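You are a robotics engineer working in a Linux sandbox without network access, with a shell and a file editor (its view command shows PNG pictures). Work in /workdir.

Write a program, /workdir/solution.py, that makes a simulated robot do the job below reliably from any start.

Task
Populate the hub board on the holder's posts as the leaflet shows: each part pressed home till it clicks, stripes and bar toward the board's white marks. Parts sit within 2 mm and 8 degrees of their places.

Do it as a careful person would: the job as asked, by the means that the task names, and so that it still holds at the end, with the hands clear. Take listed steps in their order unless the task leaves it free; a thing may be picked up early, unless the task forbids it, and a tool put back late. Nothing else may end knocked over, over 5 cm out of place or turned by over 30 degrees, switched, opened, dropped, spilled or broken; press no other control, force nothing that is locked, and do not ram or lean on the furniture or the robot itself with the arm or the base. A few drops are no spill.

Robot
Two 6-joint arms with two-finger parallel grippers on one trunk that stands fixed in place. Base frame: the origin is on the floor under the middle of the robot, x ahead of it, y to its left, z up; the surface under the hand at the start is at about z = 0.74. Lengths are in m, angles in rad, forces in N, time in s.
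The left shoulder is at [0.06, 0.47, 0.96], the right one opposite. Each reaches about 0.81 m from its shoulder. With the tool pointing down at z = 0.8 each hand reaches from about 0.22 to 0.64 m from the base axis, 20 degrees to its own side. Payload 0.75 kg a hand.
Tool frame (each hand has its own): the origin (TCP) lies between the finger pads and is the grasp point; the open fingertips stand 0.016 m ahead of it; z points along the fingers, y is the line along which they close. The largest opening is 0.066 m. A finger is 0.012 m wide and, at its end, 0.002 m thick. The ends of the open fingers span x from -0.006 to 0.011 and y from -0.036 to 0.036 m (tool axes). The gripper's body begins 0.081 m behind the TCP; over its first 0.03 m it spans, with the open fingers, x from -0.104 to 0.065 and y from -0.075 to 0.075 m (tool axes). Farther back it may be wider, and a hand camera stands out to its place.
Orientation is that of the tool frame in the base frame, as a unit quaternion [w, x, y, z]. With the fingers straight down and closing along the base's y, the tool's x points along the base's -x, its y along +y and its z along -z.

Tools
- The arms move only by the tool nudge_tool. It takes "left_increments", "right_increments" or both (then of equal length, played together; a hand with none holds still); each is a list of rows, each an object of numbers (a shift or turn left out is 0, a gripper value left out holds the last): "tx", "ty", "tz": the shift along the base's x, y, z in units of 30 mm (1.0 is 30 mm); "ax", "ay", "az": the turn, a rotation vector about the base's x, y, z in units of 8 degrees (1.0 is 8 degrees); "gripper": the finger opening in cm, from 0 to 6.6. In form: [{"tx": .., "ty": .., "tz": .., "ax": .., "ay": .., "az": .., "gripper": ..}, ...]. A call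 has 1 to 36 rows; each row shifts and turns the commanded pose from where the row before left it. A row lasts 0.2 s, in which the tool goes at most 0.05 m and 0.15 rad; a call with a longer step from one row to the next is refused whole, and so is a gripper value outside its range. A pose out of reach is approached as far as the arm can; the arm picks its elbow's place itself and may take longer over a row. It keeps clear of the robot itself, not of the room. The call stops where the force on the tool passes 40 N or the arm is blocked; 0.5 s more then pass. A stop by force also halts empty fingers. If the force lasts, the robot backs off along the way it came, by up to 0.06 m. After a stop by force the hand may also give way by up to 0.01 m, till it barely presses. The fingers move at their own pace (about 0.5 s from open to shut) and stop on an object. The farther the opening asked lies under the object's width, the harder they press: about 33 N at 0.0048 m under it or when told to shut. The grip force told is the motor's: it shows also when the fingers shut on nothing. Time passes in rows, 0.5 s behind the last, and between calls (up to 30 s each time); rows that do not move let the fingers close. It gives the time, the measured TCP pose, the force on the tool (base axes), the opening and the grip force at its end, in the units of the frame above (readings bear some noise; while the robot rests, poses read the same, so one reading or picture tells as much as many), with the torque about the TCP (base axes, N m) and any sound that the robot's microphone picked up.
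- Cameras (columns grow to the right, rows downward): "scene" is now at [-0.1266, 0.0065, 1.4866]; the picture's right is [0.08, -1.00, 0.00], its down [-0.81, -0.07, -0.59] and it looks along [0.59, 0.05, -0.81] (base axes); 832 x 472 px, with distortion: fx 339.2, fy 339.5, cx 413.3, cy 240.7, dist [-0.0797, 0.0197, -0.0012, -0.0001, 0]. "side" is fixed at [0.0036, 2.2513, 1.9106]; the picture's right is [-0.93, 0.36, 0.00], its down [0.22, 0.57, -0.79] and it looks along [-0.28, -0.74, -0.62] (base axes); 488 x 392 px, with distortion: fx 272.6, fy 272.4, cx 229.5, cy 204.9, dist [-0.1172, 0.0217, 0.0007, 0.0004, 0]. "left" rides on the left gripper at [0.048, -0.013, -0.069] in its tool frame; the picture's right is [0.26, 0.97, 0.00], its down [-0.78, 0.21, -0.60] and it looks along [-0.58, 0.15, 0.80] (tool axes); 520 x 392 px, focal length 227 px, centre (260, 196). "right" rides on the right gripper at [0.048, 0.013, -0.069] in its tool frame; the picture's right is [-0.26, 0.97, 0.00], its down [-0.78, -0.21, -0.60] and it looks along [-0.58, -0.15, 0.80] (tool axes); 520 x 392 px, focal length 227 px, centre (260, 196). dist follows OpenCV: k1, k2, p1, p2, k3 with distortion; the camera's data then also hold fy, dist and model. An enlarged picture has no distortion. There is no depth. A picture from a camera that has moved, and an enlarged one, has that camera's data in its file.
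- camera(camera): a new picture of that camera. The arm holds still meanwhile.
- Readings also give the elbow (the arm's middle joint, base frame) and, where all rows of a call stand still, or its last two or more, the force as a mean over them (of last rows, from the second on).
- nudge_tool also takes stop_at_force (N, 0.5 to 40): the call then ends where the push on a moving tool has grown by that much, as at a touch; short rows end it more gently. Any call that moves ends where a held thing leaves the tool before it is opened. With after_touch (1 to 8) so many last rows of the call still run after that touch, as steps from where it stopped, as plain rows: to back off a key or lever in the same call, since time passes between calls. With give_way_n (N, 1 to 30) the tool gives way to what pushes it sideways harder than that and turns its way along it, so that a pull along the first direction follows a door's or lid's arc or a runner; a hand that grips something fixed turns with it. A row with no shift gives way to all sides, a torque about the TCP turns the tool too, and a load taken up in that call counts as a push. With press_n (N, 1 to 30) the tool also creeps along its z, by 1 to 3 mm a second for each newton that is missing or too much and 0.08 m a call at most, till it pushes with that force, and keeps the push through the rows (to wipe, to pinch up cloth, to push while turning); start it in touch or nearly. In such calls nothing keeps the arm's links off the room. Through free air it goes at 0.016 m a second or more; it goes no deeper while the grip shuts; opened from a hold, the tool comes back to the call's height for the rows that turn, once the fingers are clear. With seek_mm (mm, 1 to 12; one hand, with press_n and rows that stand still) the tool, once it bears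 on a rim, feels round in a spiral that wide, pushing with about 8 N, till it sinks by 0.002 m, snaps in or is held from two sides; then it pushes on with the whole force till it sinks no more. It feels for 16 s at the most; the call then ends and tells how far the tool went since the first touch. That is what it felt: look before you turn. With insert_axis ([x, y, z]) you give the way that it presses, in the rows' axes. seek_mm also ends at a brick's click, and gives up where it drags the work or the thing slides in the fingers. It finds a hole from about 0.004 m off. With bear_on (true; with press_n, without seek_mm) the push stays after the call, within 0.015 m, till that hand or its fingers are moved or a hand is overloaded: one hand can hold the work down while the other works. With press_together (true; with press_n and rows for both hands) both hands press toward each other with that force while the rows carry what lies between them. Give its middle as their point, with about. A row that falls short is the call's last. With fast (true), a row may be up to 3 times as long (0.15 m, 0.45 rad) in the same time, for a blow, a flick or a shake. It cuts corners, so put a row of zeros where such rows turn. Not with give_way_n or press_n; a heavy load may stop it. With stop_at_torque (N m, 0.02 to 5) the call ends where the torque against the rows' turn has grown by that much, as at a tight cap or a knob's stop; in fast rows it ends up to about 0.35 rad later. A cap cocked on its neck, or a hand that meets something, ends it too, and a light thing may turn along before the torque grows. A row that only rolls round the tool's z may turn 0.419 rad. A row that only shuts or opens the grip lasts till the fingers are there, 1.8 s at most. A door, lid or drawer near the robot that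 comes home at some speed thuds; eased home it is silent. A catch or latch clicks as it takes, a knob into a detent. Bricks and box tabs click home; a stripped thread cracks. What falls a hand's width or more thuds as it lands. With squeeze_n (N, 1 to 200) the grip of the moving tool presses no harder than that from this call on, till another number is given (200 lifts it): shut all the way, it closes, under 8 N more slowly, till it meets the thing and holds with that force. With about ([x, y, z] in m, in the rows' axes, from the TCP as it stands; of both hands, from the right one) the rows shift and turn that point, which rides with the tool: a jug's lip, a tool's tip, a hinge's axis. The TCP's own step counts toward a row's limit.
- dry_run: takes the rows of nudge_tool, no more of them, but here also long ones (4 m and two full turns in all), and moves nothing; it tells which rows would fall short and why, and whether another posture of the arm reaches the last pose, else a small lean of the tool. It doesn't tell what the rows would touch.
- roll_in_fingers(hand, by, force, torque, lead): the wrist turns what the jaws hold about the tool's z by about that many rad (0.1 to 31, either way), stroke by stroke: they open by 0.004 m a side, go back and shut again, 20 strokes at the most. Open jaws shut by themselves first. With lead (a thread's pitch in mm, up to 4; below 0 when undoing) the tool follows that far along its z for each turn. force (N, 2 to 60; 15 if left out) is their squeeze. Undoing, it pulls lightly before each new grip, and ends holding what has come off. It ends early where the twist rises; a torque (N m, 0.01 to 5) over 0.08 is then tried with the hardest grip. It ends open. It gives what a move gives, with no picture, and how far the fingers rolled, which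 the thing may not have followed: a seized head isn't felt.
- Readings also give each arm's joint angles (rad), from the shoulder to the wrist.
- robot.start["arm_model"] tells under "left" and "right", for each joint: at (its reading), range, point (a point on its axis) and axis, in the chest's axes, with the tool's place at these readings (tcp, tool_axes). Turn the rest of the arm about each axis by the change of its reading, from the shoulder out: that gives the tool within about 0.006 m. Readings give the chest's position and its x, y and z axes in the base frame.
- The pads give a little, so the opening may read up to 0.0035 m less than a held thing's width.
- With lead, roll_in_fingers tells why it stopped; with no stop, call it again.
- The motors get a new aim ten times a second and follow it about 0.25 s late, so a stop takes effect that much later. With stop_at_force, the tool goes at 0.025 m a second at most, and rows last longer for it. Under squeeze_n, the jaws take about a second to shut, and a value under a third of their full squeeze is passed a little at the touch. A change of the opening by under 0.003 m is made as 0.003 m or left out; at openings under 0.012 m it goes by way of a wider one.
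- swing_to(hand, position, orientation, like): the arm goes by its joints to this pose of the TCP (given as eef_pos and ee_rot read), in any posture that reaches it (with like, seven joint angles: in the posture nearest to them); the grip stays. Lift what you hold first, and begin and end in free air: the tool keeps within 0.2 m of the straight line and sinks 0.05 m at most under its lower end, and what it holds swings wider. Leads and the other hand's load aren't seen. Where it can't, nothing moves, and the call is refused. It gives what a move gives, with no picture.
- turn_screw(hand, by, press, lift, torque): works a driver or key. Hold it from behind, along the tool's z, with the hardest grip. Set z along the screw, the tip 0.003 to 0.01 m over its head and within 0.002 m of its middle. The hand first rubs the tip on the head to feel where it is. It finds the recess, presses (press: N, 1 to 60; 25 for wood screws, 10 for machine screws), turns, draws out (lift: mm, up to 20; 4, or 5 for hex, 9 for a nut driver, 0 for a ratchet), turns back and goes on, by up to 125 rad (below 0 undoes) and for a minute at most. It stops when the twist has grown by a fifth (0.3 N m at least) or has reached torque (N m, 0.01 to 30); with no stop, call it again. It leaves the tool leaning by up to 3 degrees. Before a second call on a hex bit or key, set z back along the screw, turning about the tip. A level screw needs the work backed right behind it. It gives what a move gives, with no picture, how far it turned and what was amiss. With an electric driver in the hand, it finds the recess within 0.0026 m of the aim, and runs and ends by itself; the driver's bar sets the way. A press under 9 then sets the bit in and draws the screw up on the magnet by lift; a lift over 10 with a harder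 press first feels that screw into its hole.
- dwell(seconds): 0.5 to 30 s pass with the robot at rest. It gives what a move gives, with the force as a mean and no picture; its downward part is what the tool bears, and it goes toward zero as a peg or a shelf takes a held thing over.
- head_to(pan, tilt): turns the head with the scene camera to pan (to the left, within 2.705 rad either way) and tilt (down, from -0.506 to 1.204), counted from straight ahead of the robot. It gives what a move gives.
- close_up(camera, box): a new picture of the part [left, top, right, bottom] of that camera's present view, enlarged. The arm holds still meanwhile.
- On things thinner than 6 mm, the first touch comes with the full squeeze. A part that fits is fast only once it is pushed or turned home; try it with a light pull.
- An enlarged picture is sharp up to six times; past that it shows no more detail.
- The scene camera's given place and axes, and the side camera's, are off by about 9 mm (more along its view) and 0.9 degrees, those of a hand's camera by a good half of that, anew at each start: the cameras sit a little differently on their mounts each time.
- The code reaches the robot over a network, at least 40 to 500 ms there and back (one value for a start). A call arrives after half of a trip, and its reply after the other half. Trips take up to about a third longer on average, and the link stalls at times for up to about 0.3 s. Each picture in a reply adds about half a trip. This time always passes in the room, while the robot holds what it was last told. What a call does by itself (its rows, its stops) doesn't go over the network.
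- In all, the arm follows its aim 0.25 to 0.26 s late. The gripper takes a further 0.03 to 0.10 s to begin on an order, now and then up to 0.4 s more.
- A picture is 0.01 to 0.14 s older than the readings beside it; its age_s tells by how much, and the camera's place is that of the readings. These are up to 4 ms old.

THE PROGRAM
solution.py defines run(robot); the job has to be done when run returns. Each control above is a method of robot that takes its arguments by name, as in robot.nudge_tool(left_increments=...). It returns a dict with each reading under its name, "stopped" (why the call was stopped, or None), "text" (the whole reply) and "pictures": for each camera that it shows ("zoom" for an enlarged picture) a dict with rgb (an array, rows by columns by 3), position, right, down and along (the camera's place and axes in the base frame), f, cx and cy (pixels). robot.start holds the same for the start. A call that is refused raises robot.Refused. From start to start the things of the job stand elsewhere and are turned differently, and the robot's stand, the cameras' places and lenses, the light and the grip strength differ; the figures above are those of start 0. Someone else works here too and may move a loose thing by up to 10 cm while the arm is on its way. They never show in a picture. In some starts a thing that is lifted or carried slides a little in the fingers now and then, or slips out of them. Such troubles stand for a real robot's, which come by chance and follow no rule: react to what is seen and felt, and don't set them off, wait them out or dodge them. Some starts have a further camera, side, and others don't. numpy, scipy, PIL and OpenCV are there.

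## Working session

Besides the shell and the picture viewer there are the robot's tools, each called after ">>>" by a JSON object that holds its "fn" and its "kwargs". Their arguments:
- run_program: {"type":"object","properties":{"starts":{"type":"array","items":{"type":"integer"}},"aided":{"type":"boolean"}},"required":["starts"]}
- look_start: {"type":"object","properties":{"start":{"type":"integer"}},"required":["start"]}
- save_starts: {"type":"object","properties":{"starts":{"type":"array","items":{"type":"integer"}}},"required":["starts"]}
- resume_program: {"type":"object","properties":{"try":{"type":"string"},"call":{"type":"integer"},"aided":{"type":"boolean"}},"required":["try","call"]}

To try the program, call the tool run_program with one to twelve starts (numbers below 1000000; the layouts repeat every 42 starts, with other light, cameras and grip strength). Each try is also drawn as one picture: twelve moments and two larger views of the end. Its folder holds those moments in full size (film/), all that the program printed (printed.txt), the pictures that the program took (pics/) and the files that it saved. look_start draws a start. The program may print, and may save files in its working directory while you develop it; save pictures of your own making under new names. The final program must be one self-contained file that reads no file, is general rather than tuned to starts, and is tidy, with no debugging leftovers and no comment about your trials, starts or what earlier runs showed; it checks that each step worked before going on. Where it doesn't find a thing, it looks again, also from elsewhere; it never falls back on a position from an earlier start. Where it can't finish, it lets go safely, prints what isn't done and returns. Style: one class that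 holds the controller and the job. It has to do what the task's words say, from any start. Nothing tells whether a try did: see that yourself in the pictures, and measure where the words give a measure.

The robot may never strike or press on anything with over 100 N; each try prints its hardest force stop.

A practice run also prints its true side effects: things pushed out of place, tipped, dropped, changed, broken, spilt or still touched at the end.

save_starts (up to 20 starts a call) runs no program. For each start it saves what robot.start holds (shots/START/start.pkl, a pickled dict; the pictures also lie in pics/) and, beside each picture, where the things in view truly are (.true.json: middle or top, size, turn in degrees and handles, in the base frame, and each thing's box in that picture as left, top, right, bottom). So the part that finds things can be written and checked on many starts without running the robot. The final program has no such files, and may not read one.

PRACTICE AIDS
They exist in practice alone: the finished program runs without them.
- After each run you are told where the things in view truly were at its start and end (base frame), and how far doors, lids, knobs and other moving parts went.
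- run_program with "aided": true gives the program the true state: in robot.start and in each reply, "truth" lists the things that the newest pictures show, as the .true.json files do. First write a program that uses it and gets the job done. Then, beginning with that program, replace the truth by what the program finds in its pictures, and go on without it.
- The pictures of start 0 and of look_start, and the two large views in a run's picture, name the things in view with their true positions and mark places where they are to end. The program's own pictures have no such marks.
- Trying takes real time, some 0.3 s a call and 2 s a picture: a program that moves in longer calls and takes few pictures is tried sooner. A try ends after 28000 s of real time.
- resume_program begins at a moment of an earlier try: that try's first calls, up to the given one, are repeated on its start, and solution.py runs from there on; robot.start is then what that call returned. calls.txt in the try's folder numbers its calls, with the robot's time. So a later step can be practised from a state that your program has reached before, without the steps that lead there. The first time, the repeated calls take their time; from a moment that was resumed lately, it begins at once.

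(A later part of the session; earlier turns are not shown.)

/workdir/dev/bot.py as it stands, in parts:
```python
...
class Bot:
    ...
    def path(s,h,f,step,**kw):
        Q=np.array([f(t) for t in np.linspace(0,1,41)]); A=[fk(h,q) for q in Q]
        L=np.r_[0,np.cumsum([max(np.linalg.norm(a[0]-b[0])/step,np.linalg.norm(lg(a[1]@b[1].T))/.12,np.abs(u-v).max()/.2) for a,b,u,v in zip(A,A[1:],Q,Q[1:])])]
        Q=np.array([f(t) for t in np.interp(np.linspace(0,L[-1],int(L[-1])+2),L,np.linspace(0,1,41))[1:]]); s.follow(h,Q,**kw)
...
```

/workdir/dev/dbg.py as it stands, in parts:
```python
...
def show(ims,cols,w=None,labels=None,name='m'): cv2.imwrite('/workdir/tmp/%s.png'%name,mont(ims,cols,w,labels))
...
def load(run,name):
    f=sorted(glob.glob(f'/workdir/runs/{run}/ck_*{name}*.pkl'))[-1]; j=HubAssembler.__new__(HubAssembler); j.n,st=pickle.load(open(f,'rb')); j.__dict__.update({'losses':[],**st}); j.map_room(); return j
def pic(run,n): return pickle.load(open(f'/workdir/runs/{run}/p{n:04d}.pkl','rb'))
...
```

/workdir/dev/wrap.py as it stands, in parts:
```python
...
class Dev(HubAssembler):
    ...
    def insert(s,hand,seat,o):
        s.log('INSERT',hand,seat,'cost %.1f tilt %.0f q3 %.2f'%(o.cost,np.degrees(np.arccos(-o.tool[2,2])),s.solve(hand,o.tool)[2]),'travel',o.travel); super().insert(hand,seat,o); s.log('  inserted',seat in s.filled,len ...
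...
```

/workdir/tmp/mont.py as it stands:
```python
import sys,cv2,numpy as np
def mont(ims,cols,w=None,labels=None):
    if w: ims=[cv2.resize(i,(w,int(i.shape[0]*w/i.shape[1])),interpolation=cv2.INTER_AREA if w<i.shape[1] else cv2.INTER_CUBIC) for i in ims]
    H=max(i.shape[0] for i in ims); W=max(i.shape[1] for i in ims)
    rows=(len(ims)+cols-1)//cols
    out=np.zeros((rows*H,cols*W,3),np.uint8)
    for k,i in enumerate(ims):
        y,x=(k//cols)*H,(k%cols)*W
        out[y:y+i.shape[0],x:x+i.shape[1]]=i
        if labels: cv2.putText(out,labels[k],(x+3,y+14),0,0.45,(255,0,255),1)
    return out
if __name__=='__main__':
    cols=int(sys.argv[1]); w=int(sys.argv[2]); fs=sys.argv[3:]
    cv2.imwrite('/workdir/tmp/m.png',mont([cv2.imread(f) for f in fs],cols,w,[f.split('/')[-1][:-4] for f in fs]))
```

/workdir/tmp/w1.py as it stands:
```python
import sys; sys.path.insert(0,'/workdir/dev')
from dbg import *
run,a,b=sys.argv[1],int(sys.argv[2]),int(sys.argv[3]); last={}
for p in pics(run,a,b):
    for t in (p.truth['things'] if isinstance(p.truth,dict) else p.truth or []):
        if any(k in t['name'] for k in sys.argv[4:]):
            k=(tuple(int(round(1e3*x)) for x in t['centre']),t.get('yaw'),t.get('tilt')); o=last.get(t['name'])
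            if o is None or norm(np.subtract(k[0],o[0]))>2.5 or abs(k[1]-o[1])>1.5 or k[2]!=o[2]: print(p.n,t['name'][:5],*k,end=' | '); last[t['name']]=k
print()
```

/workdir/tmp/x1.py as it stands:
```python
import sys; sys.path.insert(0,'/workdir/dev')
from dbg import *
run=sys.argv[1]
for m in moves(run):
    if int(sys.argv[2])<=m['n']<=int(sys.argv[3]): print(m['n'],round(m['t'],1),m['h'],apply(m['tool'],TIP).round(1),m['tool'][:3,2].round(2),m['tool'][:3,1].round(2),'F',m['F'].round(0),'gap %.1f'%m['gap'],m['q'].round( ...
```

```bash
cd /workdir && cat src/f_find.py && cat dev/wrap.py && cat tmp/L.sh tmp/tr.sh tmp/ed.py
```

```text
    # ------------------------------------------------------------ finding the parts

    def missing(self):
        """The kinds of the parts that are neither on the board, nor in a hand, nor known to lie about."""
        known = self.loose + [arm.part for arm in self.arms.values() if arm.part is not None]
        return Counter(seat[0] for seat in SEATS if seat not in self.filled) - Counter(part.kind for part in known)

    def spots(self, picture, plane, size):
        """Places on the table, each with its strength, where a picture shows something that stands out."""
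        odd = odd_spots(picture, plane, size)
        row, column = np.nonzero((odd == cv2.dilate(odd, np.ones((15, 15)))) & (odd > .06))
        points = apply(plane, np.c_[column - size[0] / 2, row - size[1] / 2, 0 * row])
        pixels, eye = project(picture, points), picture.camera[:3, 3]
        for _ in range(2):
            points = on_plane(picture, pixels, height_at(self.ground, points)[:, None] + 4)
        depth, board = apply(inverse(self.plates['mat']), points)[:, 1], self.plates['board']
        on_board = np.abs(apply(inverse(board), on_plane(picture, pixels, board[2, 3])))
        posts = np.vstack([apply(self.plates['holder'], POSTS + z * EZ) for z in (0, 12)]), np.full(8, 11)
        rays = np.linspace(points, eye + .2 * (points - eye), 80, axis=1), np.zeros(80)
        hiding = [posts] + [arm_balls(hand, self.arms[hand].q) for hand in HANDS if not picture.screens]
        keep = ((depth > SURVEY_ROWS[0]) & (depth < SURVEY_ROWS[1]) & ~behind_screens(picture.screens, eye, points, -6)
                & ((on_board[:, :2] > np.array(BOARD_SIZE) / 2 + 3).any(1) | bool(picture.screens))
                & np.all([gap_between(rays, balls) > 0 for balls in hiding]
                         + [~within(outline[:, :2], points[:, :2], 8) for outline in self.clutter], 0))
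        ledge = np.ptp(height_at(self.ground, points[:, None] + 7 * direction(np.arange(8) * np.pi / 4)), axis=1) > 1
        strength = odd[row, column] - .08 * ledge - .08 * (depth > LEAFLET_FOOT)
        return [Record(point=point, strength=value) for point, value in zip(points[keep], strength[keep])]

    def rested(self, kind, T):
        """The pose of a loose part, set level and on the ground where it nearly is."""
        tilt = levelling(kind, T)
        if norm(tilt) < .06:
            T = about(turn(tilt), middle_of(kind, T)) @ T
        points = apply(T, hull_points(kind))
        clearance = (points[:, 2] - height_at(self.ground, points)).min()
        return shift(-clearance * EZ * (abs(clearance) < 3)) @ T

    def fresh_views(self, pictures, point, known):
        """Views of a point, without the edges of known parts."""
        views = [view_of(picture, point, 26, .6) for picture in pictures]
        for view, (kind, T) in product(views, known):
            if norm(middle_of(kind, T) - point) < 45:
                view.strength *= ~within(in_view(view, apply(T, hull_points(kind))), view.points, .7)
        return views

    def busiest(self, views, point):
        """The spot near a point where the views show the most edges."""
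        offsets = np.stack(grid(*[np.arange(-16, 17, 2)] * 2, [0]), -1)
        points = np.c_[(point + offsets)[:, :2], height_at(self.ground, point + offsets) + 4]
        busy = np.min([busyness(view, points) for view in views], 0) * (1 - (norm(offsets) / 32) ** 2)
        return Record(point=points[busy.argmax()], strength=busy.max() / 200)

    def examine(self, point, kinds):
        """The part of one of these kinds that lies at a point, or None; and a spot beside it that may be another."""
        pictures = [self.look(point, 58)]
        pictures.append(self.look(point, 58, pictures))
        views = self.fresh_views(pictures, point, self.standing())
        part, spot = identify(views, point, kinds, False), self.busiest(views, point)
        if part.share < .56 and (part.share > .38 or spot.strength > .12):
            point = middle_of(part.kind, part.pose) if part.share > .47 else spot.point
            pictures.append(self.look(point, 54, pictures))
            closer = identify(self.fresh_views(pictures, point, self.standing()), point, kinds, True)
            part = max(part, closer, key=lambda fit: fit.score)
        if part.share < .5:
            return None, None
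        part.pose = self.rested(part.kind, part.pose)
        return part, self.busiest(self.fresh_views(pictures, point, self.standing() + [(part.kind, part.pose)]), point)

    def examine_spots(self, spots, wanted):
        """Examine spots, the likeliest first, for as long as parts of the wanted kinds are missing."""
        last = self.plates['mat'][:3, 3]
        while self.missing().keys() & wanted:
            known = np.reshape([middle_of(*part) for part in self.standing()], (-1, 3))
            spots = [spot for spot in spots if (norm(known - spot.point) > 12).all()]
            if not spots:
                return
            blanks = np.reshape(self.blanks, (-1, 3))
            spots.sort(key=lambda spot: min(spot.strength, .25) - norm(spot.point - last) / 8000
                       - .15 * (norm(blanks - spot.point) < 8).sum())
            last = spots.pop().point
            part, beside = self.examine(last, list(PARTS))
            if part and self.missing()[part.kind] and (norm(known - middle_of(part.kind, part.pose)) > 7).all():
                self.loose.append(part)
                self.map_room()
                spots += [beside] if beside.strength > .14 else []
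            else:
                self.blanks.append(last)

    def survey(self, wanted, faintest):
        """Look from the head for missing parts of the wanted kinds."""
        if not self.missing().keys() & wanted:
            return True
        picture, mat = self.overview(), self.plates['mat']
        self.clutter = find_clutter(picture, mat, (1100, 440))
        self.map_room()
        spots = self.spots(picture, mat @ shift(4 * EZ), SURVEY_SIZE)
        self.examine_spots([spot for spot in spots if spot.strength > faintest], wanted)
        return True

    def comb(self, points, wanted):
        """Look with the hands round some points of the table for missing parts of the wanted kinds."""
        for point in points:
            if self.missing().keys() & wanted:
                place = pose(self.plates['mat'][:3, :3], np.r_[point[:2], height_at(self.ground, point) + 4])
                picture = self.look(place[:3, 3], 170, distances=(210, 250), elevations=(1., 1.3))
                self.examine_spots([spot for spot in self.spots(picture, place, (170, 170)) if spot.strength > .12], wanted)

    def search_for(self, kind):
        """Look for lost parts where they were last seen, then from the head, and all over for one that is needed now."""
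        while self.losses:
            lost, point = self.losses.pop()
            self.comb([point], {lost})
            if self.missing()[lost]:
                self.survey({lost}, .12)
        if not any(part.kind == kind for part in self.loose):
            self.survey({kind}, .07)
        if not any(part.kind == kind for part in self.loose):
            v, u = grid((35, 165, -135, -50), np.arange(-330, 331, 110))
            self.comb(apply(self.plates['mat'], np.c_[u, v, 0 * u]), {kind})

    # ------------------------------------------------------------ the board

    def find_plate(self, name, colour, size):
        """Look from the head for a plate that is not where it was."""
        corners = find_corners(self.overview(), colour, size, self.plates[name])
        if corners is not None:
            self.plates[name] = plate_pose(corners)
            self.map_room()

    def sight_holder(self):
        pictures = []
        for _ in range(4):
            holder = self.plates['holder']
            pictures.append(self.look(holder[:3, 3], 210, pictures[-1:], (220, 260), (1., 1.3)))
            fit = track(holder_model(), holder, [view_of(pictures[-1], holder[:3, 3], 115, .01)], 14,
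                        doubt([.001, .001, .05], [8, 8, .1]))
            if fit.share > .5:
                self.plates['holder'] = frame(EZ, fit.pose[:3, 0], np.r_[fit.pose[:2, 3], HOLDER_TOP])
                return self.plates['holder']
            self.find_plate('holder', 'black', HOLDER_SIZE)
        raise RuntimeError('the holder is not in sight')

    def sight_board(self, board):
        """The pose of the empty board, from its holes; None if it is not near the given pose."""
        pictures, marks = [], apply(board, HOLES['board'][::6] + 2 * EZ)
        for _ in range(2):
            pictures.append(self.look(board[:3, 3], 160, pictures, (180, 230), marks=marks))
            found = find_holes(pictures[-1], HOLES['board'], board)
            if found:
                return pictures[-1].camera @ inverse(found.camera)
        return None

    def board_home(self):
        return self.plates['holder'] @ shift((BOARD_ON_POSTS - HOLDER_TOP) * EZ)

    def mount_board(self):
        """Take the next step toward having the board on the posts; true once it is seen to sit there."""
        if self.carrier():
            self.lower_board(self.carrier())
            return False
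        board = self.sight_board(self.plates['board'])
        if board is None:
            self.find_plate('board', 'yellow', BOARD_SIZE)
            return False
        self.plates['board'] = board
        self.map_room()
        self.sight_holder()
        if norm(apply(board, POSTS) - apply(self.board_home(), POSTS)).max() > 2.6:
            self.take_board(board)
            return False
        self.plates['board'] = frame(EZ, board[:3, 0], np.r_[board[:2, 3], BOARD_ON_POSTS])
        self.map_room()
        return True

    def take_board(self, board):
        """Lift the board by its headers, for the posts or else for a place on the risers that both hands reach."""
        between = self.plates['board on risers'] @ shift([20, -28, 0])
        goals = [(self.board_home(), 0)] + [(between, 3.5)] * bool(norm(between[:3, 3] - board[:3, 3]) > 15)
        self.map_room('headers')
        choices = [(hand, goal, self.rate(hand, self.rate(hand, with_cost(board_holds(), price), goal), board))
                   for hand, (goal, price) in product(HANDS, goals)]
        self.map_room()
        hand, goal, holds = min(choices, key=lambda choice: choice[2].cost.min(initial=np.inf))
        if not len(holds.cost):
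            raise RuntimeError('the board is out of reach')
        best, headers = subset(holds, self.cheapest(holds.cost)[0]), apply(board, np.r_[CHIP_SEAT, 0])
        self.travel(hand, self.solve(hand, shift(35 * EZ) @ best.tool), 34)
        fit = track(board_model(), board, [view_of(self.picture(hand, headers, 80), headers, 40, .02)], 5,
                    doubt([.002, .002, .02], [3, 3, .2]))
        if fit.share < .25:
            raise RuntimeError('the board is not where it was')
        self.close_on(hand, fit.pose @ inverse(best.hold), best.width, best.travel, -14 * EZ)
        self.arms[hand].part = Record(kind='board', hold=inverse(self.tool(hand)) @ fit.pose, goal=goal, known=True)
        self.withdraw(hand, 28 * EZ)

    def lower_board(self, hand):
        """Carry the board over its goal, line it up while the other hand watches, and let it down."""
        part, home = self.arms[hand].part, self.arms[hand].part.goal
        self.follow(hand, [self.straight(hand, self.tool(hand), shift(26 * EZ) @ home @ inverse(part.hold))], 15.)
        self.plates['board'] = hover = shift(12 * EZ) @ home
        self.map_room()
        for _ in range(4):
            self.settle(hand, hover @ inverse(part.hold), -10 * EZ, 1.5)
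            expected = self.tool(hand) @ part.hold
            board = self.sight_board(expected)
            if board is not None:
                part.hold = inverse(self.tool(hand)) @ board
                if norm(apply(board, POSTS) - apply(expected, POSTS)).max() < 1.6:
                    break
        self.settle(hand, shift(7.5 * EZ) @ home @ inverse(part.hold), -8 * EZ, .8, 11)
        self.come_in(hand, shift(-1.5 * EZ) @ home @ inverse(part.hold), -9 * EZ, 0)
        self.plates['board'] = home
        self.let_go(hand, 9)
        self.withdraw(hand, 35 * EZ)
        self.park(hand)

    # ------------------------------------------------------------ gripping

    def carrier(self):
        """The hand that holds something, if any."""
        return next((hand for hand in HANDS if self.arms[hand].part is not None), None)

    def close_on(self, hand, T, width, travel, way, rough=False, squeeze=FIRM):
        """Bring the fingers round a thing of some width, along a way, and shut them on it."""
        arm = self.arms[hand]
        self.follow(hand, [self.straight(hand, self.tool(hand), shift(-1.6 * way) @ T)], 12., width + travel)
        self.settle(hand, shift(-way) @ T, .6 * way, 1.3)
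        if not (self.settle(hand, T, way, .9, 5 if rough else 11) or rough):
            self.withdraw(hand, -3 * way)
            raise RuntimeError(f'the {hand} hand does not get to its place')
        arm.squeeze = squeeze
        self.grip(hand, 0)
        if arm.gap < 1.5 or abs(arm.gap + 1 - width) > 2.2 and not rough:
            self.let_go(hand, max(width + travel - arm.gap, 4))
            self.withdraw(hand, -3 * way)
            raise RuntimeError(f'the {hand} fingers missed')

    def let_go(self, hand, travel):
        arm = self.arms[hand]
        arm.part = None
        self.grip(hand, arm.gap + 1 + travel)
        arm.squeeze = FIRM

    def draw_apart(self, hand):
        """Draw an open hand back from the part that the other one holds, or else the part out of its fingers."""
        way = -STANDOFF * self.tool(hand)[:3, 2]
        own, other = (self.in_free_air(h, shift([w]) @ self.tool(h))[1][0] for h, w in ((hand, way), (OTHER[hand], -way)))
        self.withdraw(*((OTHER[hand], -way) if other + 3 < own else (hand, way)))
"""dev wrapper: logs calls/pictures, checkpoints"""
import sys,os,traceback; sys.path.insert(0,'/workdir/dev')
from dbg import *
import main
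class Counted:
    def __init__(s,robot,n=0): s._r=robot; s.n=n; s.start=robot.start; s.Refused=robot.Refused; s.last=robot.start
    def __getattr__(s,k):
        f=getattr(s._r,k)
        def g(**kw):
            r=f(**kw); s.n+=1; s.last=r; return r
        return g
def fmt(T): return '%s h%.0f'%(np.round(T[:3,3],1),np.degrees(heading(T)))
class Dev(HubAssembler):
    def __init__(s,robot,ck=None):
        s.moves=[]; s.t0=time.time(); s.L=open('log.txt','w',buffering=1); s.depth=0; s.fits=[]; s.keep=True
        if ck:
            n,st=pickle.load(open(ck,'rb')); s.robot=Counted(robot,n); s.__dict__.update({'losses':[],**st}); s.map_room()
        else: super().__init__(Counted(robot))
        for name in('refine',):
            f=getattr(main,name); f=getattr(f,'orig',f)
            def g(model,T,views,*a,f=f,**k):
                r=f(model,T,views,*a,**k); s.fits.append((model,r[0],views)); s.fits=s.fits[-20:]; return r
            g.orig=f; setattr(main,name,g)
    def log(s,*a): print('%d t%.0f'%(s.robot.n,s.reply['t']),*a,file=s.L)
    def picture(s,camera,point=None,span=None):
        p=super().picture(camera,point,span); p.hand=camera; p.n=s.robot.n; p.point=point; p.truth=s.robot.last.get('truth')
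        if camera in HANDS: p.tool=s.tool(camera); p.gap=s.arms[camera].gap; p.tools={h:(s.tool(h),s.arms[h].gap,copy.deepcopy(s.arms[h].part)) for h in HANDS}
        if s.keep: pickle.dump(p,open('p%04d.pkl'%p.n,'wb'))
        return p
    def send(s,hand,aims=(),gap=None,rest=0):
        a=s.arms[hand]; q0=a.q.copy(); aim0=a.aim.copy()
        try: super().send(hand,aims,gap,rest)
        finally:
            s.moves.append(dict(n=s.robot.n,t=s.reply['t'],h=hand,q0=q0,aim0=aim0,aims=np.array(aims),q=a.q.copy(),F=a.force,gap=a.gap,tool=s.tool(hand),bias=a.bias))
            for l in s.reply['text'].split('\n'):
                if not l.startswith(('t:','left_','right_','chest','head','left joints allow','right joints allow','stops so far')): s.log('TEXT',l[:300])
    def settle(s,hand,T,way,tol,*a):
        n=len(s.moves)
        try: return super().settle(hand,T,way,tol,*a)
        finally: s.log('  settle',hand[0],tol,' '.join('%.1f,%.1f,%.1f'%tuple(apply(m['tool'],TIP)-apply(T,TIP)) for m in s.moves[n:]))
    def shot(s,tag,fit=None):
        model,f,views=fit or s.fits[-1]
        cv2.imwrite('f%04d_%s.jpg'%(s.robot.n,tag),np.hstack([np.vstack([v.image[...,::-1],overlay(v,[(model,f.pose)])]) for v in views]))
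    def examine(s,point,kinds):
        s.fits=[]; r,b=super().examine(point,kinds)
        best=sorted(s.fits,key=lambda f:-f[1].score/len(f[2]))
        name={id(part_model(k)):k for k in PARTS}
        s.log('examine',point.round(),r and '%s %s %s beside %.2f'%(r.kind,middle_of(r.kind,r.pose).round(1),r.pose[2,:3].round(2),b.strength),' '.join('%s:%.0f/%.2f'%(name[id(m)],f.score/len(v),f.share) for m,f,v in best[:3]))
        if best: s.shot('ex',best[0])
        s.fits=[]
        return r,b
    def sight_board(s,b): r=super().sight_board(b); s.log('board',r is not None and (fmt(r),r[2,:2].round(3))); return r
    def sight_holder(s): r=super().sight_holder(); s.log('holder',fmt(r),s.fits[-1][1].share); s.shot('holder'); return r
    def fit_fingers(s,h): super().fit_fingers(h); F=s.arms[h].fingers; s.log('fingers',h,apply(F,TIP)-TIP,twist(F),[round(f[1].share,2) for f in s.fits[-2:]]); s.shot('fing')
    def fit_hold(s,hand,views,*a):
        p=s.arms[hand].part; h0=p.hold.copy(); n=len(s.fits); r=super().fit_hold(hand,views,*a); f=s.fits[-1][1]
        s.log('  hold'+'B'*len(a),hand[0],p.kind,r,'views',len(views),'share %.2f len %.0f'%(f.share,f.length),'d',middle_of(p.kind,p.hold)-middle_of(p.kind,h0),'rot',twist(p.hold@inverse(h0)),'mid',middle_of(p.kind,p.hold),'gap %.1f'%s.arms[hand].gap,'bite',np.ravel(bite(p.kind,p.hold[None])))
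        cv2.imwrite('f%04d_hold.jpg'%s.robot.n,np.hstack([np.vstack([v.image[...,::-1],overlay(v,[(part_model(p.kind),s.tool(hand)@p.hold if r else f.pose),(finger_model(s.arms[hand].gap),s.tool(hand))]+[(board_model(s.filled),s.plates['board'])]*(v.doubt==.08))]) for v in views])); return r
    def pick_up(s,plan):
        k=plan.pick; s.log('PICK',plan.hand,plan.part.kind,middle_of(plan.part.kind,plan.part.pose).round(),'cost %.1f own %.1f'%(plan.cost,k.cost),'rough'*plan.rough,'tilt %.0f'%np.degrees(np.arccos(-k.tool[2,2])),'hz %.2f'%k.hold[2,2],'w',k.width,k.travel,'bite',np.ravel(bite(plan.part.kind,k.hold[None])))
        super().pick_up(plan)
    def close_on(s,hand,T,width,*a):
        if s.fits: s.log('  last fit %.2f'%s.fits[-1][1].share); s.shot('close')
        try: super().close_on(hand,T,width,*a)
        finally: s.log('  closed gap %.1f for %.1f'%(s.arms[hand].gap,width),'err',apply(inverse(T)@s.tool(hand),TIP)-TIP,twist(inverse(T)@s.tool(hand)))
    def put_down(s,hand): s.log('PUT',hand); super().put_down(hand)
    def hand_over(s,g,m): s.log('HANDOVER from',g,'cost %.1f offer %.1f'%(m.cost,m.offer.cost),'at',s.tool(g,m.q)[:3,3].round(),'w',m.offer.width); super().hand_over(g,m)
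    def insert(s,hand,seat,o):
        s.log('INSERT',hand,seat,'cost %.1f tilt %.0f q3 %.2f'%(o.cost,np.degrees(np.arccos(-o.tool[2,2])),s.solve(hand,o.tool)[2]),'travel',o.travel); super().insert(hand,seat,o); s.log('  inserted',seat in s.filled,len(s.filled))
    def measure_at_seat(s,hand,seat):
        b=s.plates['board']; s.fits=[]
        try: return super().measure_at_seat(hand,seat)
        finally:
            D=inverse(b)@s.plates['board']; O=min((inverse(T)@s.tool(hand)@s.arms[hand].part.hold for T in s.seat_poses(seat)),key=lambda D:norm(twist(D)))
            s.log('  board d',D[:3,3],twist(D)*1e3,'share',s.fits and round(s.fits[0][1].share,2),'| tips',apply(O,-pin_length(seat[0])*EZ),'rot',twist(O))
    def feel_in(s,hand,home,w):
        n=len(s.moves); p=s.arms[hand].part
        try: super().feel_in(hand,home,w)
        finally: s.log('  feel',' '.join('%.1f,%.1f,%.1f/%.0f/%.0fN'%(*(apply(m['tool']@p.hold,-pin_length(p.kind)*EZ)-home[:3,3]),1e3*twist(inverse(home)@m['tool']@p.hold)[2],m['F'][2]) for m in s.moves[n:]))
    def press(s,hand,point,way):
        n=len(s.moves); a=apply(s.tool(hand),point)
        try: super().press(hand,point,way)
        finally: s.log('  press way %.1f'%way,' '.join('%.1f,%.1f,%.1f/%.0fN'%(*(apply(m['tool'],point)-a),m['F'][2]) for m in s.moves[n:]))
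    def persist(s,tries,step,*a):
        def f(*a):
            try: return step(*a)
            except (RuntimeError,s.robot.Refused) as e: s.log('TROUBLE',e); raise
            finally:
                if s.robot.n!=getattr(s,'lastck',-1): s.lastck=s.robot.n; s.checkpoint(step.__name__)
        super().persist(tries,f,*a)
    def assemble(s,first=0):
        try: super().assemble()
        except Exception: s.log(traceback.format_exc()); s.checkpoint('err'); print('CRASH')
        s.log('END',len(s.filled))
    def attempt(s,n,step,*a):
        try: s.persist(n,step,*a); return True
        except RuntimeError as e: s.log('GIVE UP',step.__name__,a,e)
        except Exception: s.log(traceback.format_exc()); s.checkpoint('err'); print('CRASH')
    def explore(s,first=0,limit=6500,seats=None,tries=20):
        import shutil; shutil.copy('/workdir/dev/main.py','main_used.txt')
        for n,step,*a in ((4,s.calibrate),(4,s.survey,set(PARTS),.17),(12,s.bring_near),(14,s.mount_board),(4,s.survey,set(PARTS),.12),(12,s.bring_near))[first:]:
            s.log('STAGE',step.__name__,dict(s.missing()))
            if not s.attempt(n,step,*a) and step!=s.bring_near: return
        for seat in s.open_seats()[:seats]:
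            if s.reply['t']>limit: break
            s.log('STAGE',seat,dict(s.missing()))
            if not s.attempt(tries,s.advance,seat): s.attempt(4,s.stand_clear)
        s.attempt(4,s.stand_clear); s.log('END',len(s.filled)); print('filled',len(s.filled))
    def state(s): return {k:v for k,v in s.__dict__.items() if k not in('robot','L','moves','t0','fits','depth','keep','reliefs','ground')}
    def checkpoint(s,name):
        pickle.dump((s.robot.n,s.state()),open('ck_%04d_%s.pkl'%(s.robot.n,name),'wb')); pickle.dump(s.moves,open('moves.pkl','wb'))
        s.log('CK real %.0f'%(time.time()-s.t0))
import copy
#!/bin/sh
awk -v a=$2 -v b=$3 '$1>=a && $1<=b' /workdir/runs/$1/log.txt | grep -v "CK real" | sed 's/\[ */[/g; s/  */ /g' | cut -c1-${4:-200}
#!/bin/sh
# per-seat durations and troubles
for r in "$@"; do echo "== $r"; awk '/ STAGE /{t=substr($2,2); if(name!="") printf "%s:%d%s ", name, t-t0, s; t0=t; name=$4 $5 $6; gsub(/[^a-z_0-9,-]/,"",name); sub(/,[-0-9]*,$/,"",name); sub(/,[-0-9]*$/,"",name); name=substr(name,1,5) (($4~/^\(/)?$5:""); s=""} / PUT /{s=s "p"} / HANDOVER /{s=s "h"} / TROUBLE /{s=s "!"} /GIVE UP/{s=s "X"} / END /{t=substr($2,2); printf "%s:%d%s\n", name, t-t0, s}' runs/$r/log.txt; done
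def sub(p,a,b,n=1):
    p='/workdir/src/'+[f for f in __import__('os').listdir('/workdir/src') if f.startswith(p)][0] if len(p)==1 else p
    s=open(p).read(); assert a in s,(p,a[:60]); open(p,'w').write(s.replace(a,b,n))
def between(p,a,b,new):
    p='/workdir/src/'+[f for f in __import__('os').listdir('/workdir/src') if f.startswith(p)][0] if len(p)==1 else p
    s=open(p).read(); i=s.index(a); k=s.index(b,i) if b else len(s); open(p,'w').write(s[:i]+new+s[k:])
```

```bash
cd /workdir && tmp/L.sh 042_start73 470 540 220
```

```text
473 t1127 hold r fuse True views 2 share 0.69 len 88 d [1.47 0.64 -2.09] rot [0. 0.36 0.03] mid [6.47 -0.18 14.82] gap 7.3 bite [9.66 0.8 ]
473 t1127 last fit 0.69
476 t1134 settle l 1.3 0.2,1.8,-1.3 0.0,0.1,0.3
478 t1138 settle l 0.9 0.3,-0.2,1.0 0.3,-0.2,-0.1
479 t1139 closed gap 3.3 for 4.0 err [-0.7 -0.14 0.44] [0. -0. -0.]
482 t1143 hold l fuse True views 1 share 0.88 len 25 d [-1.9 2.31 -1.53] rot [-0.09 -0.05 -0.07] mid [-4.68 2.3 16.9 ] gap 3.3 bite [10.7 1.85]
482 t1143 INSERT left ('fuse', 42, -23) cost 2.5 tilt 33 q3 1.23 travel 9.0
488 t1156 hold l fuse True views 2 share 0.70 len 52 d [0.88 -0.13 -0.24] rot [-0. 0.09 0. ] mid [-3.8 2.18 16.67] gap 3.3 bite [15.7 1.58]
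488 t1156 board d [-0.17 -1.45 -0.55] [-2.32 0.83 6.34] share 0.7 | tips [0.57 -0.59 4.67] rot [-0.01 -0.09 -0.02]
490 t1161 settle l 1.1 0.7,-1.4,0.3 -0.5,-0.6,0.6
498 t1176 feel 2.5,-2.6,1.4/4/9N 0.0,-0.8,1.4/7/12N 0.3,-0.9,1.2/9/11N 0.3,-0.8,1.2/3/11N 0.2,-0.6,1.2/5/12N 0.6,-1.0,1.0/5/12N 0.4,-0.8,0.9/4/14N 0.6,-1.1,1.1/7/13N
502 t1181 hold l fuse True views 2 share 0.72 len 58 d [-0.86 0.07 -0.19] rot [-0. -0.14 0. ] mid [-4.66 2.25 16.48] gap 3.3 bite [12.83 1.53]
502 t1181 board d [0.74 0.71 0.1 ] [0.43 0.81 2.83] share 0.61 | tips [-1.41 -0.77 0.64] rot [0.01 0.12 0.02]
507 t1194 settle l 1.1 -0.5,2.1,-1.6 0.4,1.7,-1.4 -0.5,0.0,-1.5 0.1,0.1,-1.6 -0.5,0.8,-1.7
513 t1205 feel 2.2,-2.0,0.5/2/11N -0.1,-0.3,0.4/-0/11N 0.8,-0.2,0.4/0/8N -0.1,1.0,0.5/4/9N 0.9,-0.3,0.5/3/11N -0.8,-0.7,-2.4/3/6N
516 t1207 hold l fuse True views 2 share 0.70 len 46 d [0.21 0.01 -0.42] rot [-0. 0. 0.] mid [-4.45 2.26 16.06] gap 3.3 bite [16.08 1.4 ]
516 t1207 board d [-0. -0.01 0.07] [0.88 0.86 3.51] share 0.62 | tips [0.55 -1.51 -2.24] rot [0.01 -0.01 0. ]
524 t1222 holder [523.5 93.3 753. ] h-91 0.9190080720550272
524 t1222 board d [-1.57 -0.91 -0.95] [4.23 3.02 -20.82] share 0.41 | tips [-247.63 -96.37 60.2 ] rot [0.37 0.58 -1.27]
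524 t1222 TROUBLE the board is not where it was
526 t1224 hold l fuse True views 1 share 0.93 len 24 d [0.2 0.01 0.21] rot [0. 0.05 -0. ] mid [-4.25 2.26 16.27] gap 3.3 bite [15.83 1.5 ]
526 t1224 INSERT left ('fuse', 42, -23) cost 1.8 tilt 33 q3 1.25 travel 9.0
537 t1256 holder [523.7 93.5 753. ] h-91 0.68192091096078
537 t1256 board d [-0.25 0.15 0. ] [0. 0. 0.34] share 0.05 | tips [-246.2 -93.14 62.43] rot [0.34 0.52 -1.27]
537 t1256 TROUBLE the board is not where it was
539 t1258 hold l fuse True views 1 share 0.95 len 24 d [-0.13 0.02 0.12] rot [0. 0. 0.] mid [-4.38 2.29 16.39] gap 3.3 bite [14.68 1.58]
539 t1258 INSERT left ('fuse', 42, -23) cost 2.0 tilt 33 q3 1.24 travel 9.0
```

```bash
cd /workdir && python3 tmp/w1.py 042_start73 498 530 "hub board" ; python3 tmp/x1.py 042_start73 505 524; tmp/L.sh 042_start70 380 430 240; python3 tmp/w1.py 042_start70 395 430 "hub board"
```

```text
501 large (521, 95, 772) -90.0 0 | 519 large (519, 96, 776) -90.0 2 | 524 large (439, 279, 855) -177.0 37 | 
505 1189.3 left [502.3  43.4 782. ] [ 0.09 -0.59 -0.81] [-0.99  0.01 -0.11] F [-5.  4.  4.] gap 3.3 [0.62 0.86 1.27 0.71 0.72 1.48]
506 1191.5 left [503.   43.5 782. ] [ 0.08 -0.59 -0.8 ] [-0.99  0.01 -0.1 ] F [-9.  6.  4.] gap 3.3 [0.62 0.86 1.26 0.71 0.74 1.47]
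507 1193.8 left [502.4  44.1 781.8] [ 0.08 -0.59 -0.8 ] [-0.99  0.01 -0.1 ] F [-8.  6.  6.] gap 3.3 [0.62 0.86 1.27 0.71 0.73 1.48]
508 1195.7 left [505.   41.5 782. ] [ 0.09 -0.6  -0.8 ] [-0.99  0.   -0.11] F [-12.   8.  11.] gap 3.3 [0.62 0.86 1.26 0.73 0.72 1.46]
509 1197.7 left [502.7  43.1 781.9] [ 0.09 -0.6  -0.8 ] [-0.99  0.01 -0.12] F [-11.   8.  11.] gap 3.3 [0.62 0.85 1.28 0.74 0.71 1.45]
510 1199.6 left [503.6  43.2 781.8] [ 0.09 -0.59 -0.8 ] [-0.99  0.01 -0.12] F [-8.  7.  8.] gap 3.3 [0.62 0.86 1.28 0.72 0.71 1.46]
511 1201.4 left [502.7  44.4 781.9] [ 0.09 -0.59 -0.8 ] [-0.99  0.   -0.11] F [-10.   8.   9.] gap 3.3 [0.62 0.85 1.28 0.72 0.72 1.46]
512 1203.3 left [503.7  43.2 781.9] [ 0.09 -0.59 -0.8 ] [-0.99  0.   -0.11] F [-11.   9.  11.] gap 3.3 [0.62 0.86 1.28 0.73 0.72 1.46]
513 1205.2 left [502.   42.7 779.1] [ 0.09 -0.59 -0.8 ] [-0.99  0.   -0.11] F [-8.  6.  6.] gap 3.3 [0.62 0.86 1.28 0.72 0.71 1.46]
514 1206.6 left [501.9  42.9 779. ] [ 0.1  -0.59 -0.8 ] [-0.99 -0.   -0.12] F [11. -7. -2.] gap 3.3 [0.62 0.86 1.29 0.74 0.7  1.45]
517 1209.3 left [499.1  44.6 782.4] [ 0.1  -0.59 -0.8 ] [-0.99 -0.   -0.12] F [11. -9. -8.] gap 3.3 [0.62 0.84 1.31 0.73 0.7  1.46]
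518 1210.8 left [499.4  44.7 782.9] [ 0.1  -0.59 -0.8 ] [-0.99 -0.   -0.12] F [ 1. -2. -2.] gap 3.3 [0.62 0.84 1.31 0.74 0.7  1.45]
521 1213.9 left [499.9  44.3 814.7] [ 0.1  -0.59 -0.8 ] [-0.99 -0.01 -0.12] F [12. -7. -6.] gap 3.3 [0.62 0.78 1.31 0.69 0.74 1.52]
522 1217.9 left [398.3 296.1 833.5] [ 0.02 -0.04 -1.  ] [-0.18  0.98 -0.04] F [ 9. -4. -6.] gap 3.3 [ 0.47  0.28  1.95 -0.01  0.92  0.47]
523 1222.2 right [447.5  56.6 846.6] [ 0.63  0.36 -0.69] [ 0.63 -0.75  0.19] F [ -4. -10.   3.] gap 66.0 [ 1.09  0.76  1.32 -0.95  0.48 -2.23]
384 t1021 hold r crystal True views 2 share 0.75 len 124 d [-0.08 -0.01 0.14] rot [0.03 -0.02 -0. ] mid [7.48 0.03 14.63] gap 10.3 bite [15.11 0.26]
384 t1021 last fit 0.75
386 t1024 settle l 1.3 -0.0,-0.5,0.2
388 t1028 settle l 0.9 0.5,0.2,1.0 0.7,0.1,-0.1
389 t1030 closed gap 2.7 for 4.0 err [0.82 -0.17 0.09] [0. -0. -0.01]
392 t1034 hold l crystal True views 1 share 0.75 len 17 d [-0.02 -0.16 0.09] rot [-0. -0.02 -0.04] mid [-4.64 -0.14 19.03] gap 2.7 bite [16.25 0.3 ]
392 t1034 INSERT left ('crystal', 0, 16) cost 3.6 tilt 41 q3 1.08 travel 4.0
398 t1046 hold l crystal True views 2 share 0.59 len 77 d [-0.02 0.25 -0.13] rot [-0.01 0. -0.01] mid [-4.66 0.1 18.9 ] gap 2.7 bite [17.05 0.21]
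398 t1046 board d [0.04 -0.1 0.18] [1.53 0.83 -1.9 ] share 0.79 | tips [-0.21 -0.2 7.12] rot [0.01 0. 0. ]
399 t1049 settle l 1.1 0.3,-0.4,0.6
401 t1052 feel 1.9,-0.3,-0.3/3/6N 0.1,-0.0,-2.8/2/4N
404 t1054 hold l crystal True views 2 share 0.58 len 73 d [0.19 -0.17 0.02] rot [0.01 0.02 0.01] mid [-4.47 -0.06 18.92] gap 2.7 bite [17.87 0.15]
404 t1054 board d [-0.06 -0.09 -0.01] [0.86 0.32 -0.44] share 0.74 | tips [-0.21 0.04 -3.2 ] rot [-0.01 0.02 0. ]
405 t1056 TEXT heard: snap
406 t1057 press way 2.1 0.6,0.3,-0.9/5N 0.6,0.2,-0.9/-2N
408 t1061 inserted True 2
408 t1061 STAGE ('fuse', -14, -23) {}
408 t1061 PICK left fuse [412. 135. 764.] cost 1.2 own 0.8 tilt 19 hz -0.94 w 4.0 9.0 bite [29.59 0.02]
410 t1068 last fit 0.84
414 t1076 settle l 1.3 -2.0,0.2,-0.2 -1.1,1.0,-1.8 0.2,-0.4,0.6
416 t1080 settle l 0.9 -1.0,1.4,-0.7 0.4,-0.3,0.3
417 t1082 closed gap 3.4 for 4.0 err [0.52 -0.17 -0.04] [0. 0. -0.]
419 t1084 hold l fuse True views 1 share 0.88 len 12 d [0.97 -0.99 0.11] rot [0.01 -0.09 -0.02] mid [0.29 -0.96 17.47] gap 3.0 bite [30.12 0.38]
419 t1084 INSERT left ('fuse', -14, -23) cost 0.8 tilt 25 q3 1.13 travel 9.0
420 t1087 TEXT stopped in row 10 (left hand): the held thing left the tool; the commanded pose is now the measured one
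420 t1087 TROUBLE the left arm fell short: stopped in row 10 (left hand): the held thing left the tool; the commanded pose is now the measured one
421 t1089 TEXT heard: thud
429 t1104 examine [455. -20. 773.] None crystal:10/0.38 host:8/0.31 usb:4/0.30
397 large (469, -7, 772) -90.0 0 | 419 large (465, -7, 787) -90.0 4 | 424 large (499, -56, 780) -98.0 2 | 
```

```bash
cd /workdir && python3 tmp/x1.py 042_start70 399 424; ls runs/042_start70 | grep -E "^[pf]04[012]"; cat tmp/w1.py tmp/v2.py; python3 - <<'E'
import sys; sys.path.insert(0,'dev')
from dbg import *
import glob
for n in range(395,426):
    f='runs/042_start70/p%04d.pkl'%n
    if os.path.exists(f):
        p=pickle.load(open(f,'rb'))
        print(n,p.hand,[(t['name'],t.get('middle') or t.get('top'),t.get('turn'),t.get('tilt')) for t in p.truth if 'board' in t['name'] or 'holder' in t['name'] or 'crystal' in t['name']])
E
```

```text
399 1048.7 left [485.4 -11.1 787.9] [ 0.01 -0.66 -0.75] [-1.    0.03 -0.04] F [-10.   7.   4.] gap 2.7 [0.64 0.96 1.08 0.87 0.83 1.63]
400 1050.3 left [486.9 -11.  784.8] [ 0.01 -0.66 -0.75] [-1.    0.03 -0.04] F [-9.  7.  6.] gap 2.7 [0.64 0.96 1.08 0.87 0.82 1.63]
401 1052.4 left [485.2 -10.7 782.3] [ 0.01 -0.66 -0.75] [-1.    0.03 -0.04] F [-8.  6.  4.] gap 2.7 [0.64 0.96 1.09 0.87 0.82 1.62]
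402 1053.8 left [485.2 -10.8 782.2] [ 0.01 -0.66 -0.75] [-1.    0.03 -0.04] F [11. -7. -2.] gap 2.7 [0.65 0.96 1.09 0.87 0.81 1.62]
405 1056.2 left [485.3 -10.2 780.9] [ 0.01 -0.66 -0.75] [-1.    0.03 -0.05] F [ 6. -4.  5.] gap 2.7 [0.65 0.96 1.1  0.87 0.81 1.61]
406 1057.2 left [485.3 -10.3 780.9] [ 0.02 -0.66 -0.75] [-1.    0.03 -0.04] F [11. -7. -2.] gap 2.7 [0.65 0.96 1.1  0.88 0.8  1.62]
407 1058.6 left [485.   -9.9 779.7] [ 0.02 -0.66 -0.75] [-1.    0.03 -0.04] F [ 9. -6. -3.] gap 7.2 [0.65 0.96 1.1  0.88 0.8  1.61]
408 1060.6 left [485.3  -8.7 811.1] [ 0.02 -0.66 -0.76] [-1.    0.02 -0.05] F [ 7. -6. -7.] gap 7.2 [0.65 0.9  1.11 0.83 0.83 1.68]
409 1068.0 left [407.6 130.4 800.1] [ 0.19 -0.27 -0.94] [-0.91 -0.42 -0.07] F [ 1. -2.  3.] gap 22.4 [0.71 0.48 1.8  0.19 0.58 2.56]
411 1069.6 left [413.7 129.5 786.3] [ 0.21 -0.26 -0.94] [-0.89 -0.44 -0.07] F [-1.  2.  3.] gap 13.3 [0.71 0.52 1.79 0.17 0.55 2.61]
412 1071.4 left [409.7 130.7 778.3] [ 0.2  -0.26 -0.95] [-0.9  -0.44 -0.07] F [ 0. -0.  4.] gap 13.3 [0.71 0.53 1.8  0.18 0.52 2.59]
413 1073.6 left [410.6 131.5 776.8] [ 0.2  -0.26 -0.95] [-0.9  -0.44 -0.07] F [-0.  0.  4.] gap 13.3 [0.71 0.53 1.8  0.18 0.53 2.58]
414 1075.8 left [411.9 130.1 779.2] [ 0.21 -0.26 -0.94] [-0.9  -0.44 -0.08] F [ 1. -1.  4.] gap 13.3 [0.71 0.53 1.8  0.18 0.51 2.59]
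415 1077.6 left [411.5 132.3 765.9] [ 0.19 -0.25 -0.95] [-0.9  -0.44 -0.07] F [-2.  0.  4.] gap 13.3 [0.71 0.56 1.8  0.19 0.51 2.57]
416 1080.2 left [412.9 130.5 766.9] [ 0.21 -0.26 -0.94] [-0.9  -0.44 -0.08] F [ 0. -0.  4.] gap 13.3 [0.71 0.56 1.8  0.19 0.49 2.57]
417 1081.6 left [412.8 130.5 766.8] [ 0.21 -0.26 -0.94] [-0.89 -0.44 -0.07] F [-4.  2. -1.] gap 3.4 [0.71 0.56 1.8  0.19 0.49 2.58]
418 1083.8 left [406.5 130.  792. ] [ 0.19 -0.24 -0.95] [-0.9  -0.44 -0.06] F [  5.  -7. -22.] gap 3.0 [0.72 0.5  1.79 0.16 0.59 2.62]
420 1087.3 left [446.2   9.2 829.3] [ 0.02 -0.44 -0.9 ] [-1.   -0.   -0.02] F [-1. -0. -0.] gap 0.0 [0.73 0.78 1.16 0.45 0.95 2.07]
421 1088.7 left [446.2   9.2 829.3] [ 0.02 -0.44 -0.9 ] [-1.   -0.   -0.02] F [-1. -0.  1.] gap 0.0 [0.73 0.78 1.16 0.45 0.95 2.07]
422 1090.2 left [446.1   9.2 829.2] [ 0.02 -0.44 -0.9 ] [-1.   -0.   -0.02] F [-0.  0. -0.] gap 6.1 [0.73 0.78 1.16 0.45 0.95 2.07]
423 1091.7 left [450.1  56.2 874.8] [-0.07 -0.44 -0.89] [-1.   -0.    0.08] F [10. -9. -2.] gap 66.1 [0.64 0.67 1.21 0.51 1.12 2.01]
f0404_hold.jpg
f0410_close.jpg
f0419_hold.jpg
f0429_ex.jpg
p0403.pkl
p0404.pkl
p0410.pkl
p0419.pkl
p0424.pkl
p0425.pkl
p0427.pkl
p0429.pkl
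import sys; sys.path.insert(0,'/workdir/dev')
from dbg import *
run,a,b=sys.argv[1],int(sys.argv[2]),int(sys.argv[3]); last={}
for p in pics(run,a,b):
    for t in (p.truth['things'] if isinstance(p.truth,dict) else p.truth or []):
        if any(k in t['name'] for k in sys.argv[4:]):
            k=(tuple(int(round(1e3*x)) for x in t['centre']),t.get('yaw'),t.get('tilt')); o=last.get(t['name'])
            if o is None or norm(np.subtract(k[0],o[0]))>2.5 or abs(k[1]-o[1])>1.5 or k[2]!=o[2]: print(p.n,t['name'][:5],*k,end=' | '); last[t['name']]=k
print()
import sys; sys.path.insert(0,'/workdir/dev')
from dbg import *
run=sys.argv[1]; ims=[]; lab=[]
for n in sys.argv[2:]:
    p=pic(run,int(n)); v=view_of(p,p.point,13); ims.append(cv2.resize(v.image[...,::-1],None,fx=1.4,fy=1.4,interpolation=cv2.INTER_CUBIC)); lab.append(n+p.hand)
show(ims,3,None,lab)Traceback (most recent call last):
  File "<stdin>", line 6, in <module>
NameError: name 'os' is not defined. Did you forget to import 'os'?
```

```bash
cd /workdir && cat dev/dbg.py; python3 - <<'E'
import sys,os; sys.path.insert(0,'dev')
from dbg import *
for n in range(395,426):
    f='runs/042_start70/p%04d.pkl'%n
    if os.path.exists(f):
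        p=pickle.load(open(f,'rb'))
        print(n,p.hand,[(t['name'],[round(1e3*x) for x in t['centre']],t.get('yaw'),t.get('tilt')) for t in p.truth if 'board' in t['name'] or 'holder' in t['name'] or 'fuse' in t['name'] or 'mat' in t['name']])
import cv2
ims=[pic('042_start70',n).rgb[...,::-1] for n in (410,419,424)]
show(ims,3,None,['410','419','424'])
E
```

```text
import sys; sys.path.insert(0,'/workdir/dev'); sys.path.insert(0,'/workdir/tmp')
import pickle,time,cv2,numpy as np
from main import *
from mont import mont
np.set_printoptions(precision=2,suppress=True,linewidth=170)
OLD=dict(scap='small_cap',lcap='large_cap',xtal='crystal')
def oldpic(p,screens=()):
    return Record(rgb=p['rgb'],K=np.array([[p['f'],0,p['cx']-.5],[0,p['f'],p['cy']-.5],[0,0,1]]),camera=pose(np.c_[p['right'],p['down'],p['along']],p['position']),screens=screens)
def overlay(view,items,scale=1,edges=False):
    im=cv2.resize(view.image,None,fx=scale,fy=scale,interpolation=cv2.INTER_CUBIC)[...,::-1].copy()
    def px(uv): return ((uv+view.half)/view.pitch*scale-.5)
    if edges:
        for p in px(view.points[:-1]): im[int(np.clip(p[1]+.5,0,len(im)-1)),int(np.clip(p[0]+.5,0,len(im)-1))]=(0,255,255)
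    for j,(m,T) in enumerate(items):
        uv,n,w,_=(a[0] for a in draw(m,T[None],view))
        for p,nn,ww in zip(px(uv),n,w):
            if ww>0 and np.abs(p).max()<1e4:
                t=np.array([nn[1],-nn[0]])*1.6*scale
                cv2.line(im,tuple(np.round((p-t)*16).astype(int)),tuple(np.round((p+t)*16).astype(int)),[(0,255,0),(255,0,255),(255,255,0)][j%3],1,cv2.LINE_AA,4)
    return im
def show(ims,cols,w=None,labels=None,name='m'): cv2.imwrite('/workdir/tmp/%s.png'%name,mont(ims,cols,w,labels))
import glob
def load(run,name):
    f=sorted(glob.glob(f'/workdir/runs/{run}/ck_*{name}*.pkl'))[-1]; j=HubAssembler.__new__(HubAssembler); j.n,st=pickle.load(open(f,'rb')); j.__dict__.update({'losses':[],**st}); j.map_room(); return j
def pic(run,n): return pickle.load(open(f'/workdir/runs/{run}/p{n:04d}.pkl','rb'))
def pics(run,a,b): return [pickle.load(open(g,'rb')) for g in sorted(glob.glob(f'/workdir/runs/{run}/p[0-9]*.pkl')) if a<=int(g[-8:-4])<=b]
def moves(run): return pickle.load(open(f'/workdir/runs/{run}/moves.pkl','rb'))
397 right [('large hub board', [469, -7, 772], -90.0, 0), ('box fuse', [346, 9, 752], 3.0, 90), ('box fuse', [411, 133, 761], 116.0, 0), ('box fuse', [520, -236, 742], 113.0, 90), ('box fuse', [341, 69, 752], 77.0, 90)]
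398 left [('large hub board', [469, -7, 772], -90.0, 0), ('box fuse', [346, 9, 752], 3.0, 90), ('box fuse', [411, 133, 761], 116.0, 0), ('box fuse', [520, -236, 742], 113.0, 90), ('box fuse', [341, 69, 752], 77.0, 90)]
403 right [('large hub board', [469, -7, 772], -90.0, 0), ('box fuse', [346, 9, 752], 3.0, 90), ('box fuse', [411, 133, 761], 116.0, 0), ('box fuse', [520, -236, 742], 113.0, 90), ('box fuse', [341, 69, 752], 77.0, 90)]
404 left [('large hub board', [469, -7, 772], -90.0, 0), ('box fuse', [346, 9, 752], 3.0, 90), ('box fuse', [411, 133, 761], 116.0, 0), ('box fuse', [520, -236, 742], 113.0, 90), ('box fuse', [341, 69, 752], 77.0, 90)]
410 left [('large hub board', [469, -6, 772], -90.0, 0), ('box fuse', [346, 9, 752], 3.0, 90), ('box fuse', [411, 133, 761], 116.0, 0), ('box fuse', [520, -236, 742], 113.0, 90), ('box fuse', [341, 69, 752], 77.0, 90)]
419 left [('large hub board', [465, -7, 787], -90.0, 4), ('box fuse', [342, 8, 769], 4.0, 94), ('box fuse', [405, 133, 787], 117.0, 1), ('box fuse', [520, -236, 742], 113.0, 90), ('box fuse', [336, 69, 773], 78.0, 91)]
424 left [('large hub board', [499, -56, 780], -98.0, 2), ('box fuse', [378, -28, 754], -2.0, 90), ('box fuse', [459, 91, 767], 109.0, 3), ('box fuse', [519, -282, 742], 83.0, 90), ('box fuse', [381, 31, 754], 70.0, 88)]
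425 left [('large hub board', [499, -56, 780], -98.0, 2), ('box fuse', [378, -28, 754], -2.0, 90), ('box fuse', [459, 91, 767], 109.0, 3), ('box fuse', [519, -282, 742], 83.0, 90), ('box fuse', [381, 31, 754], 70.0, 88)]
```

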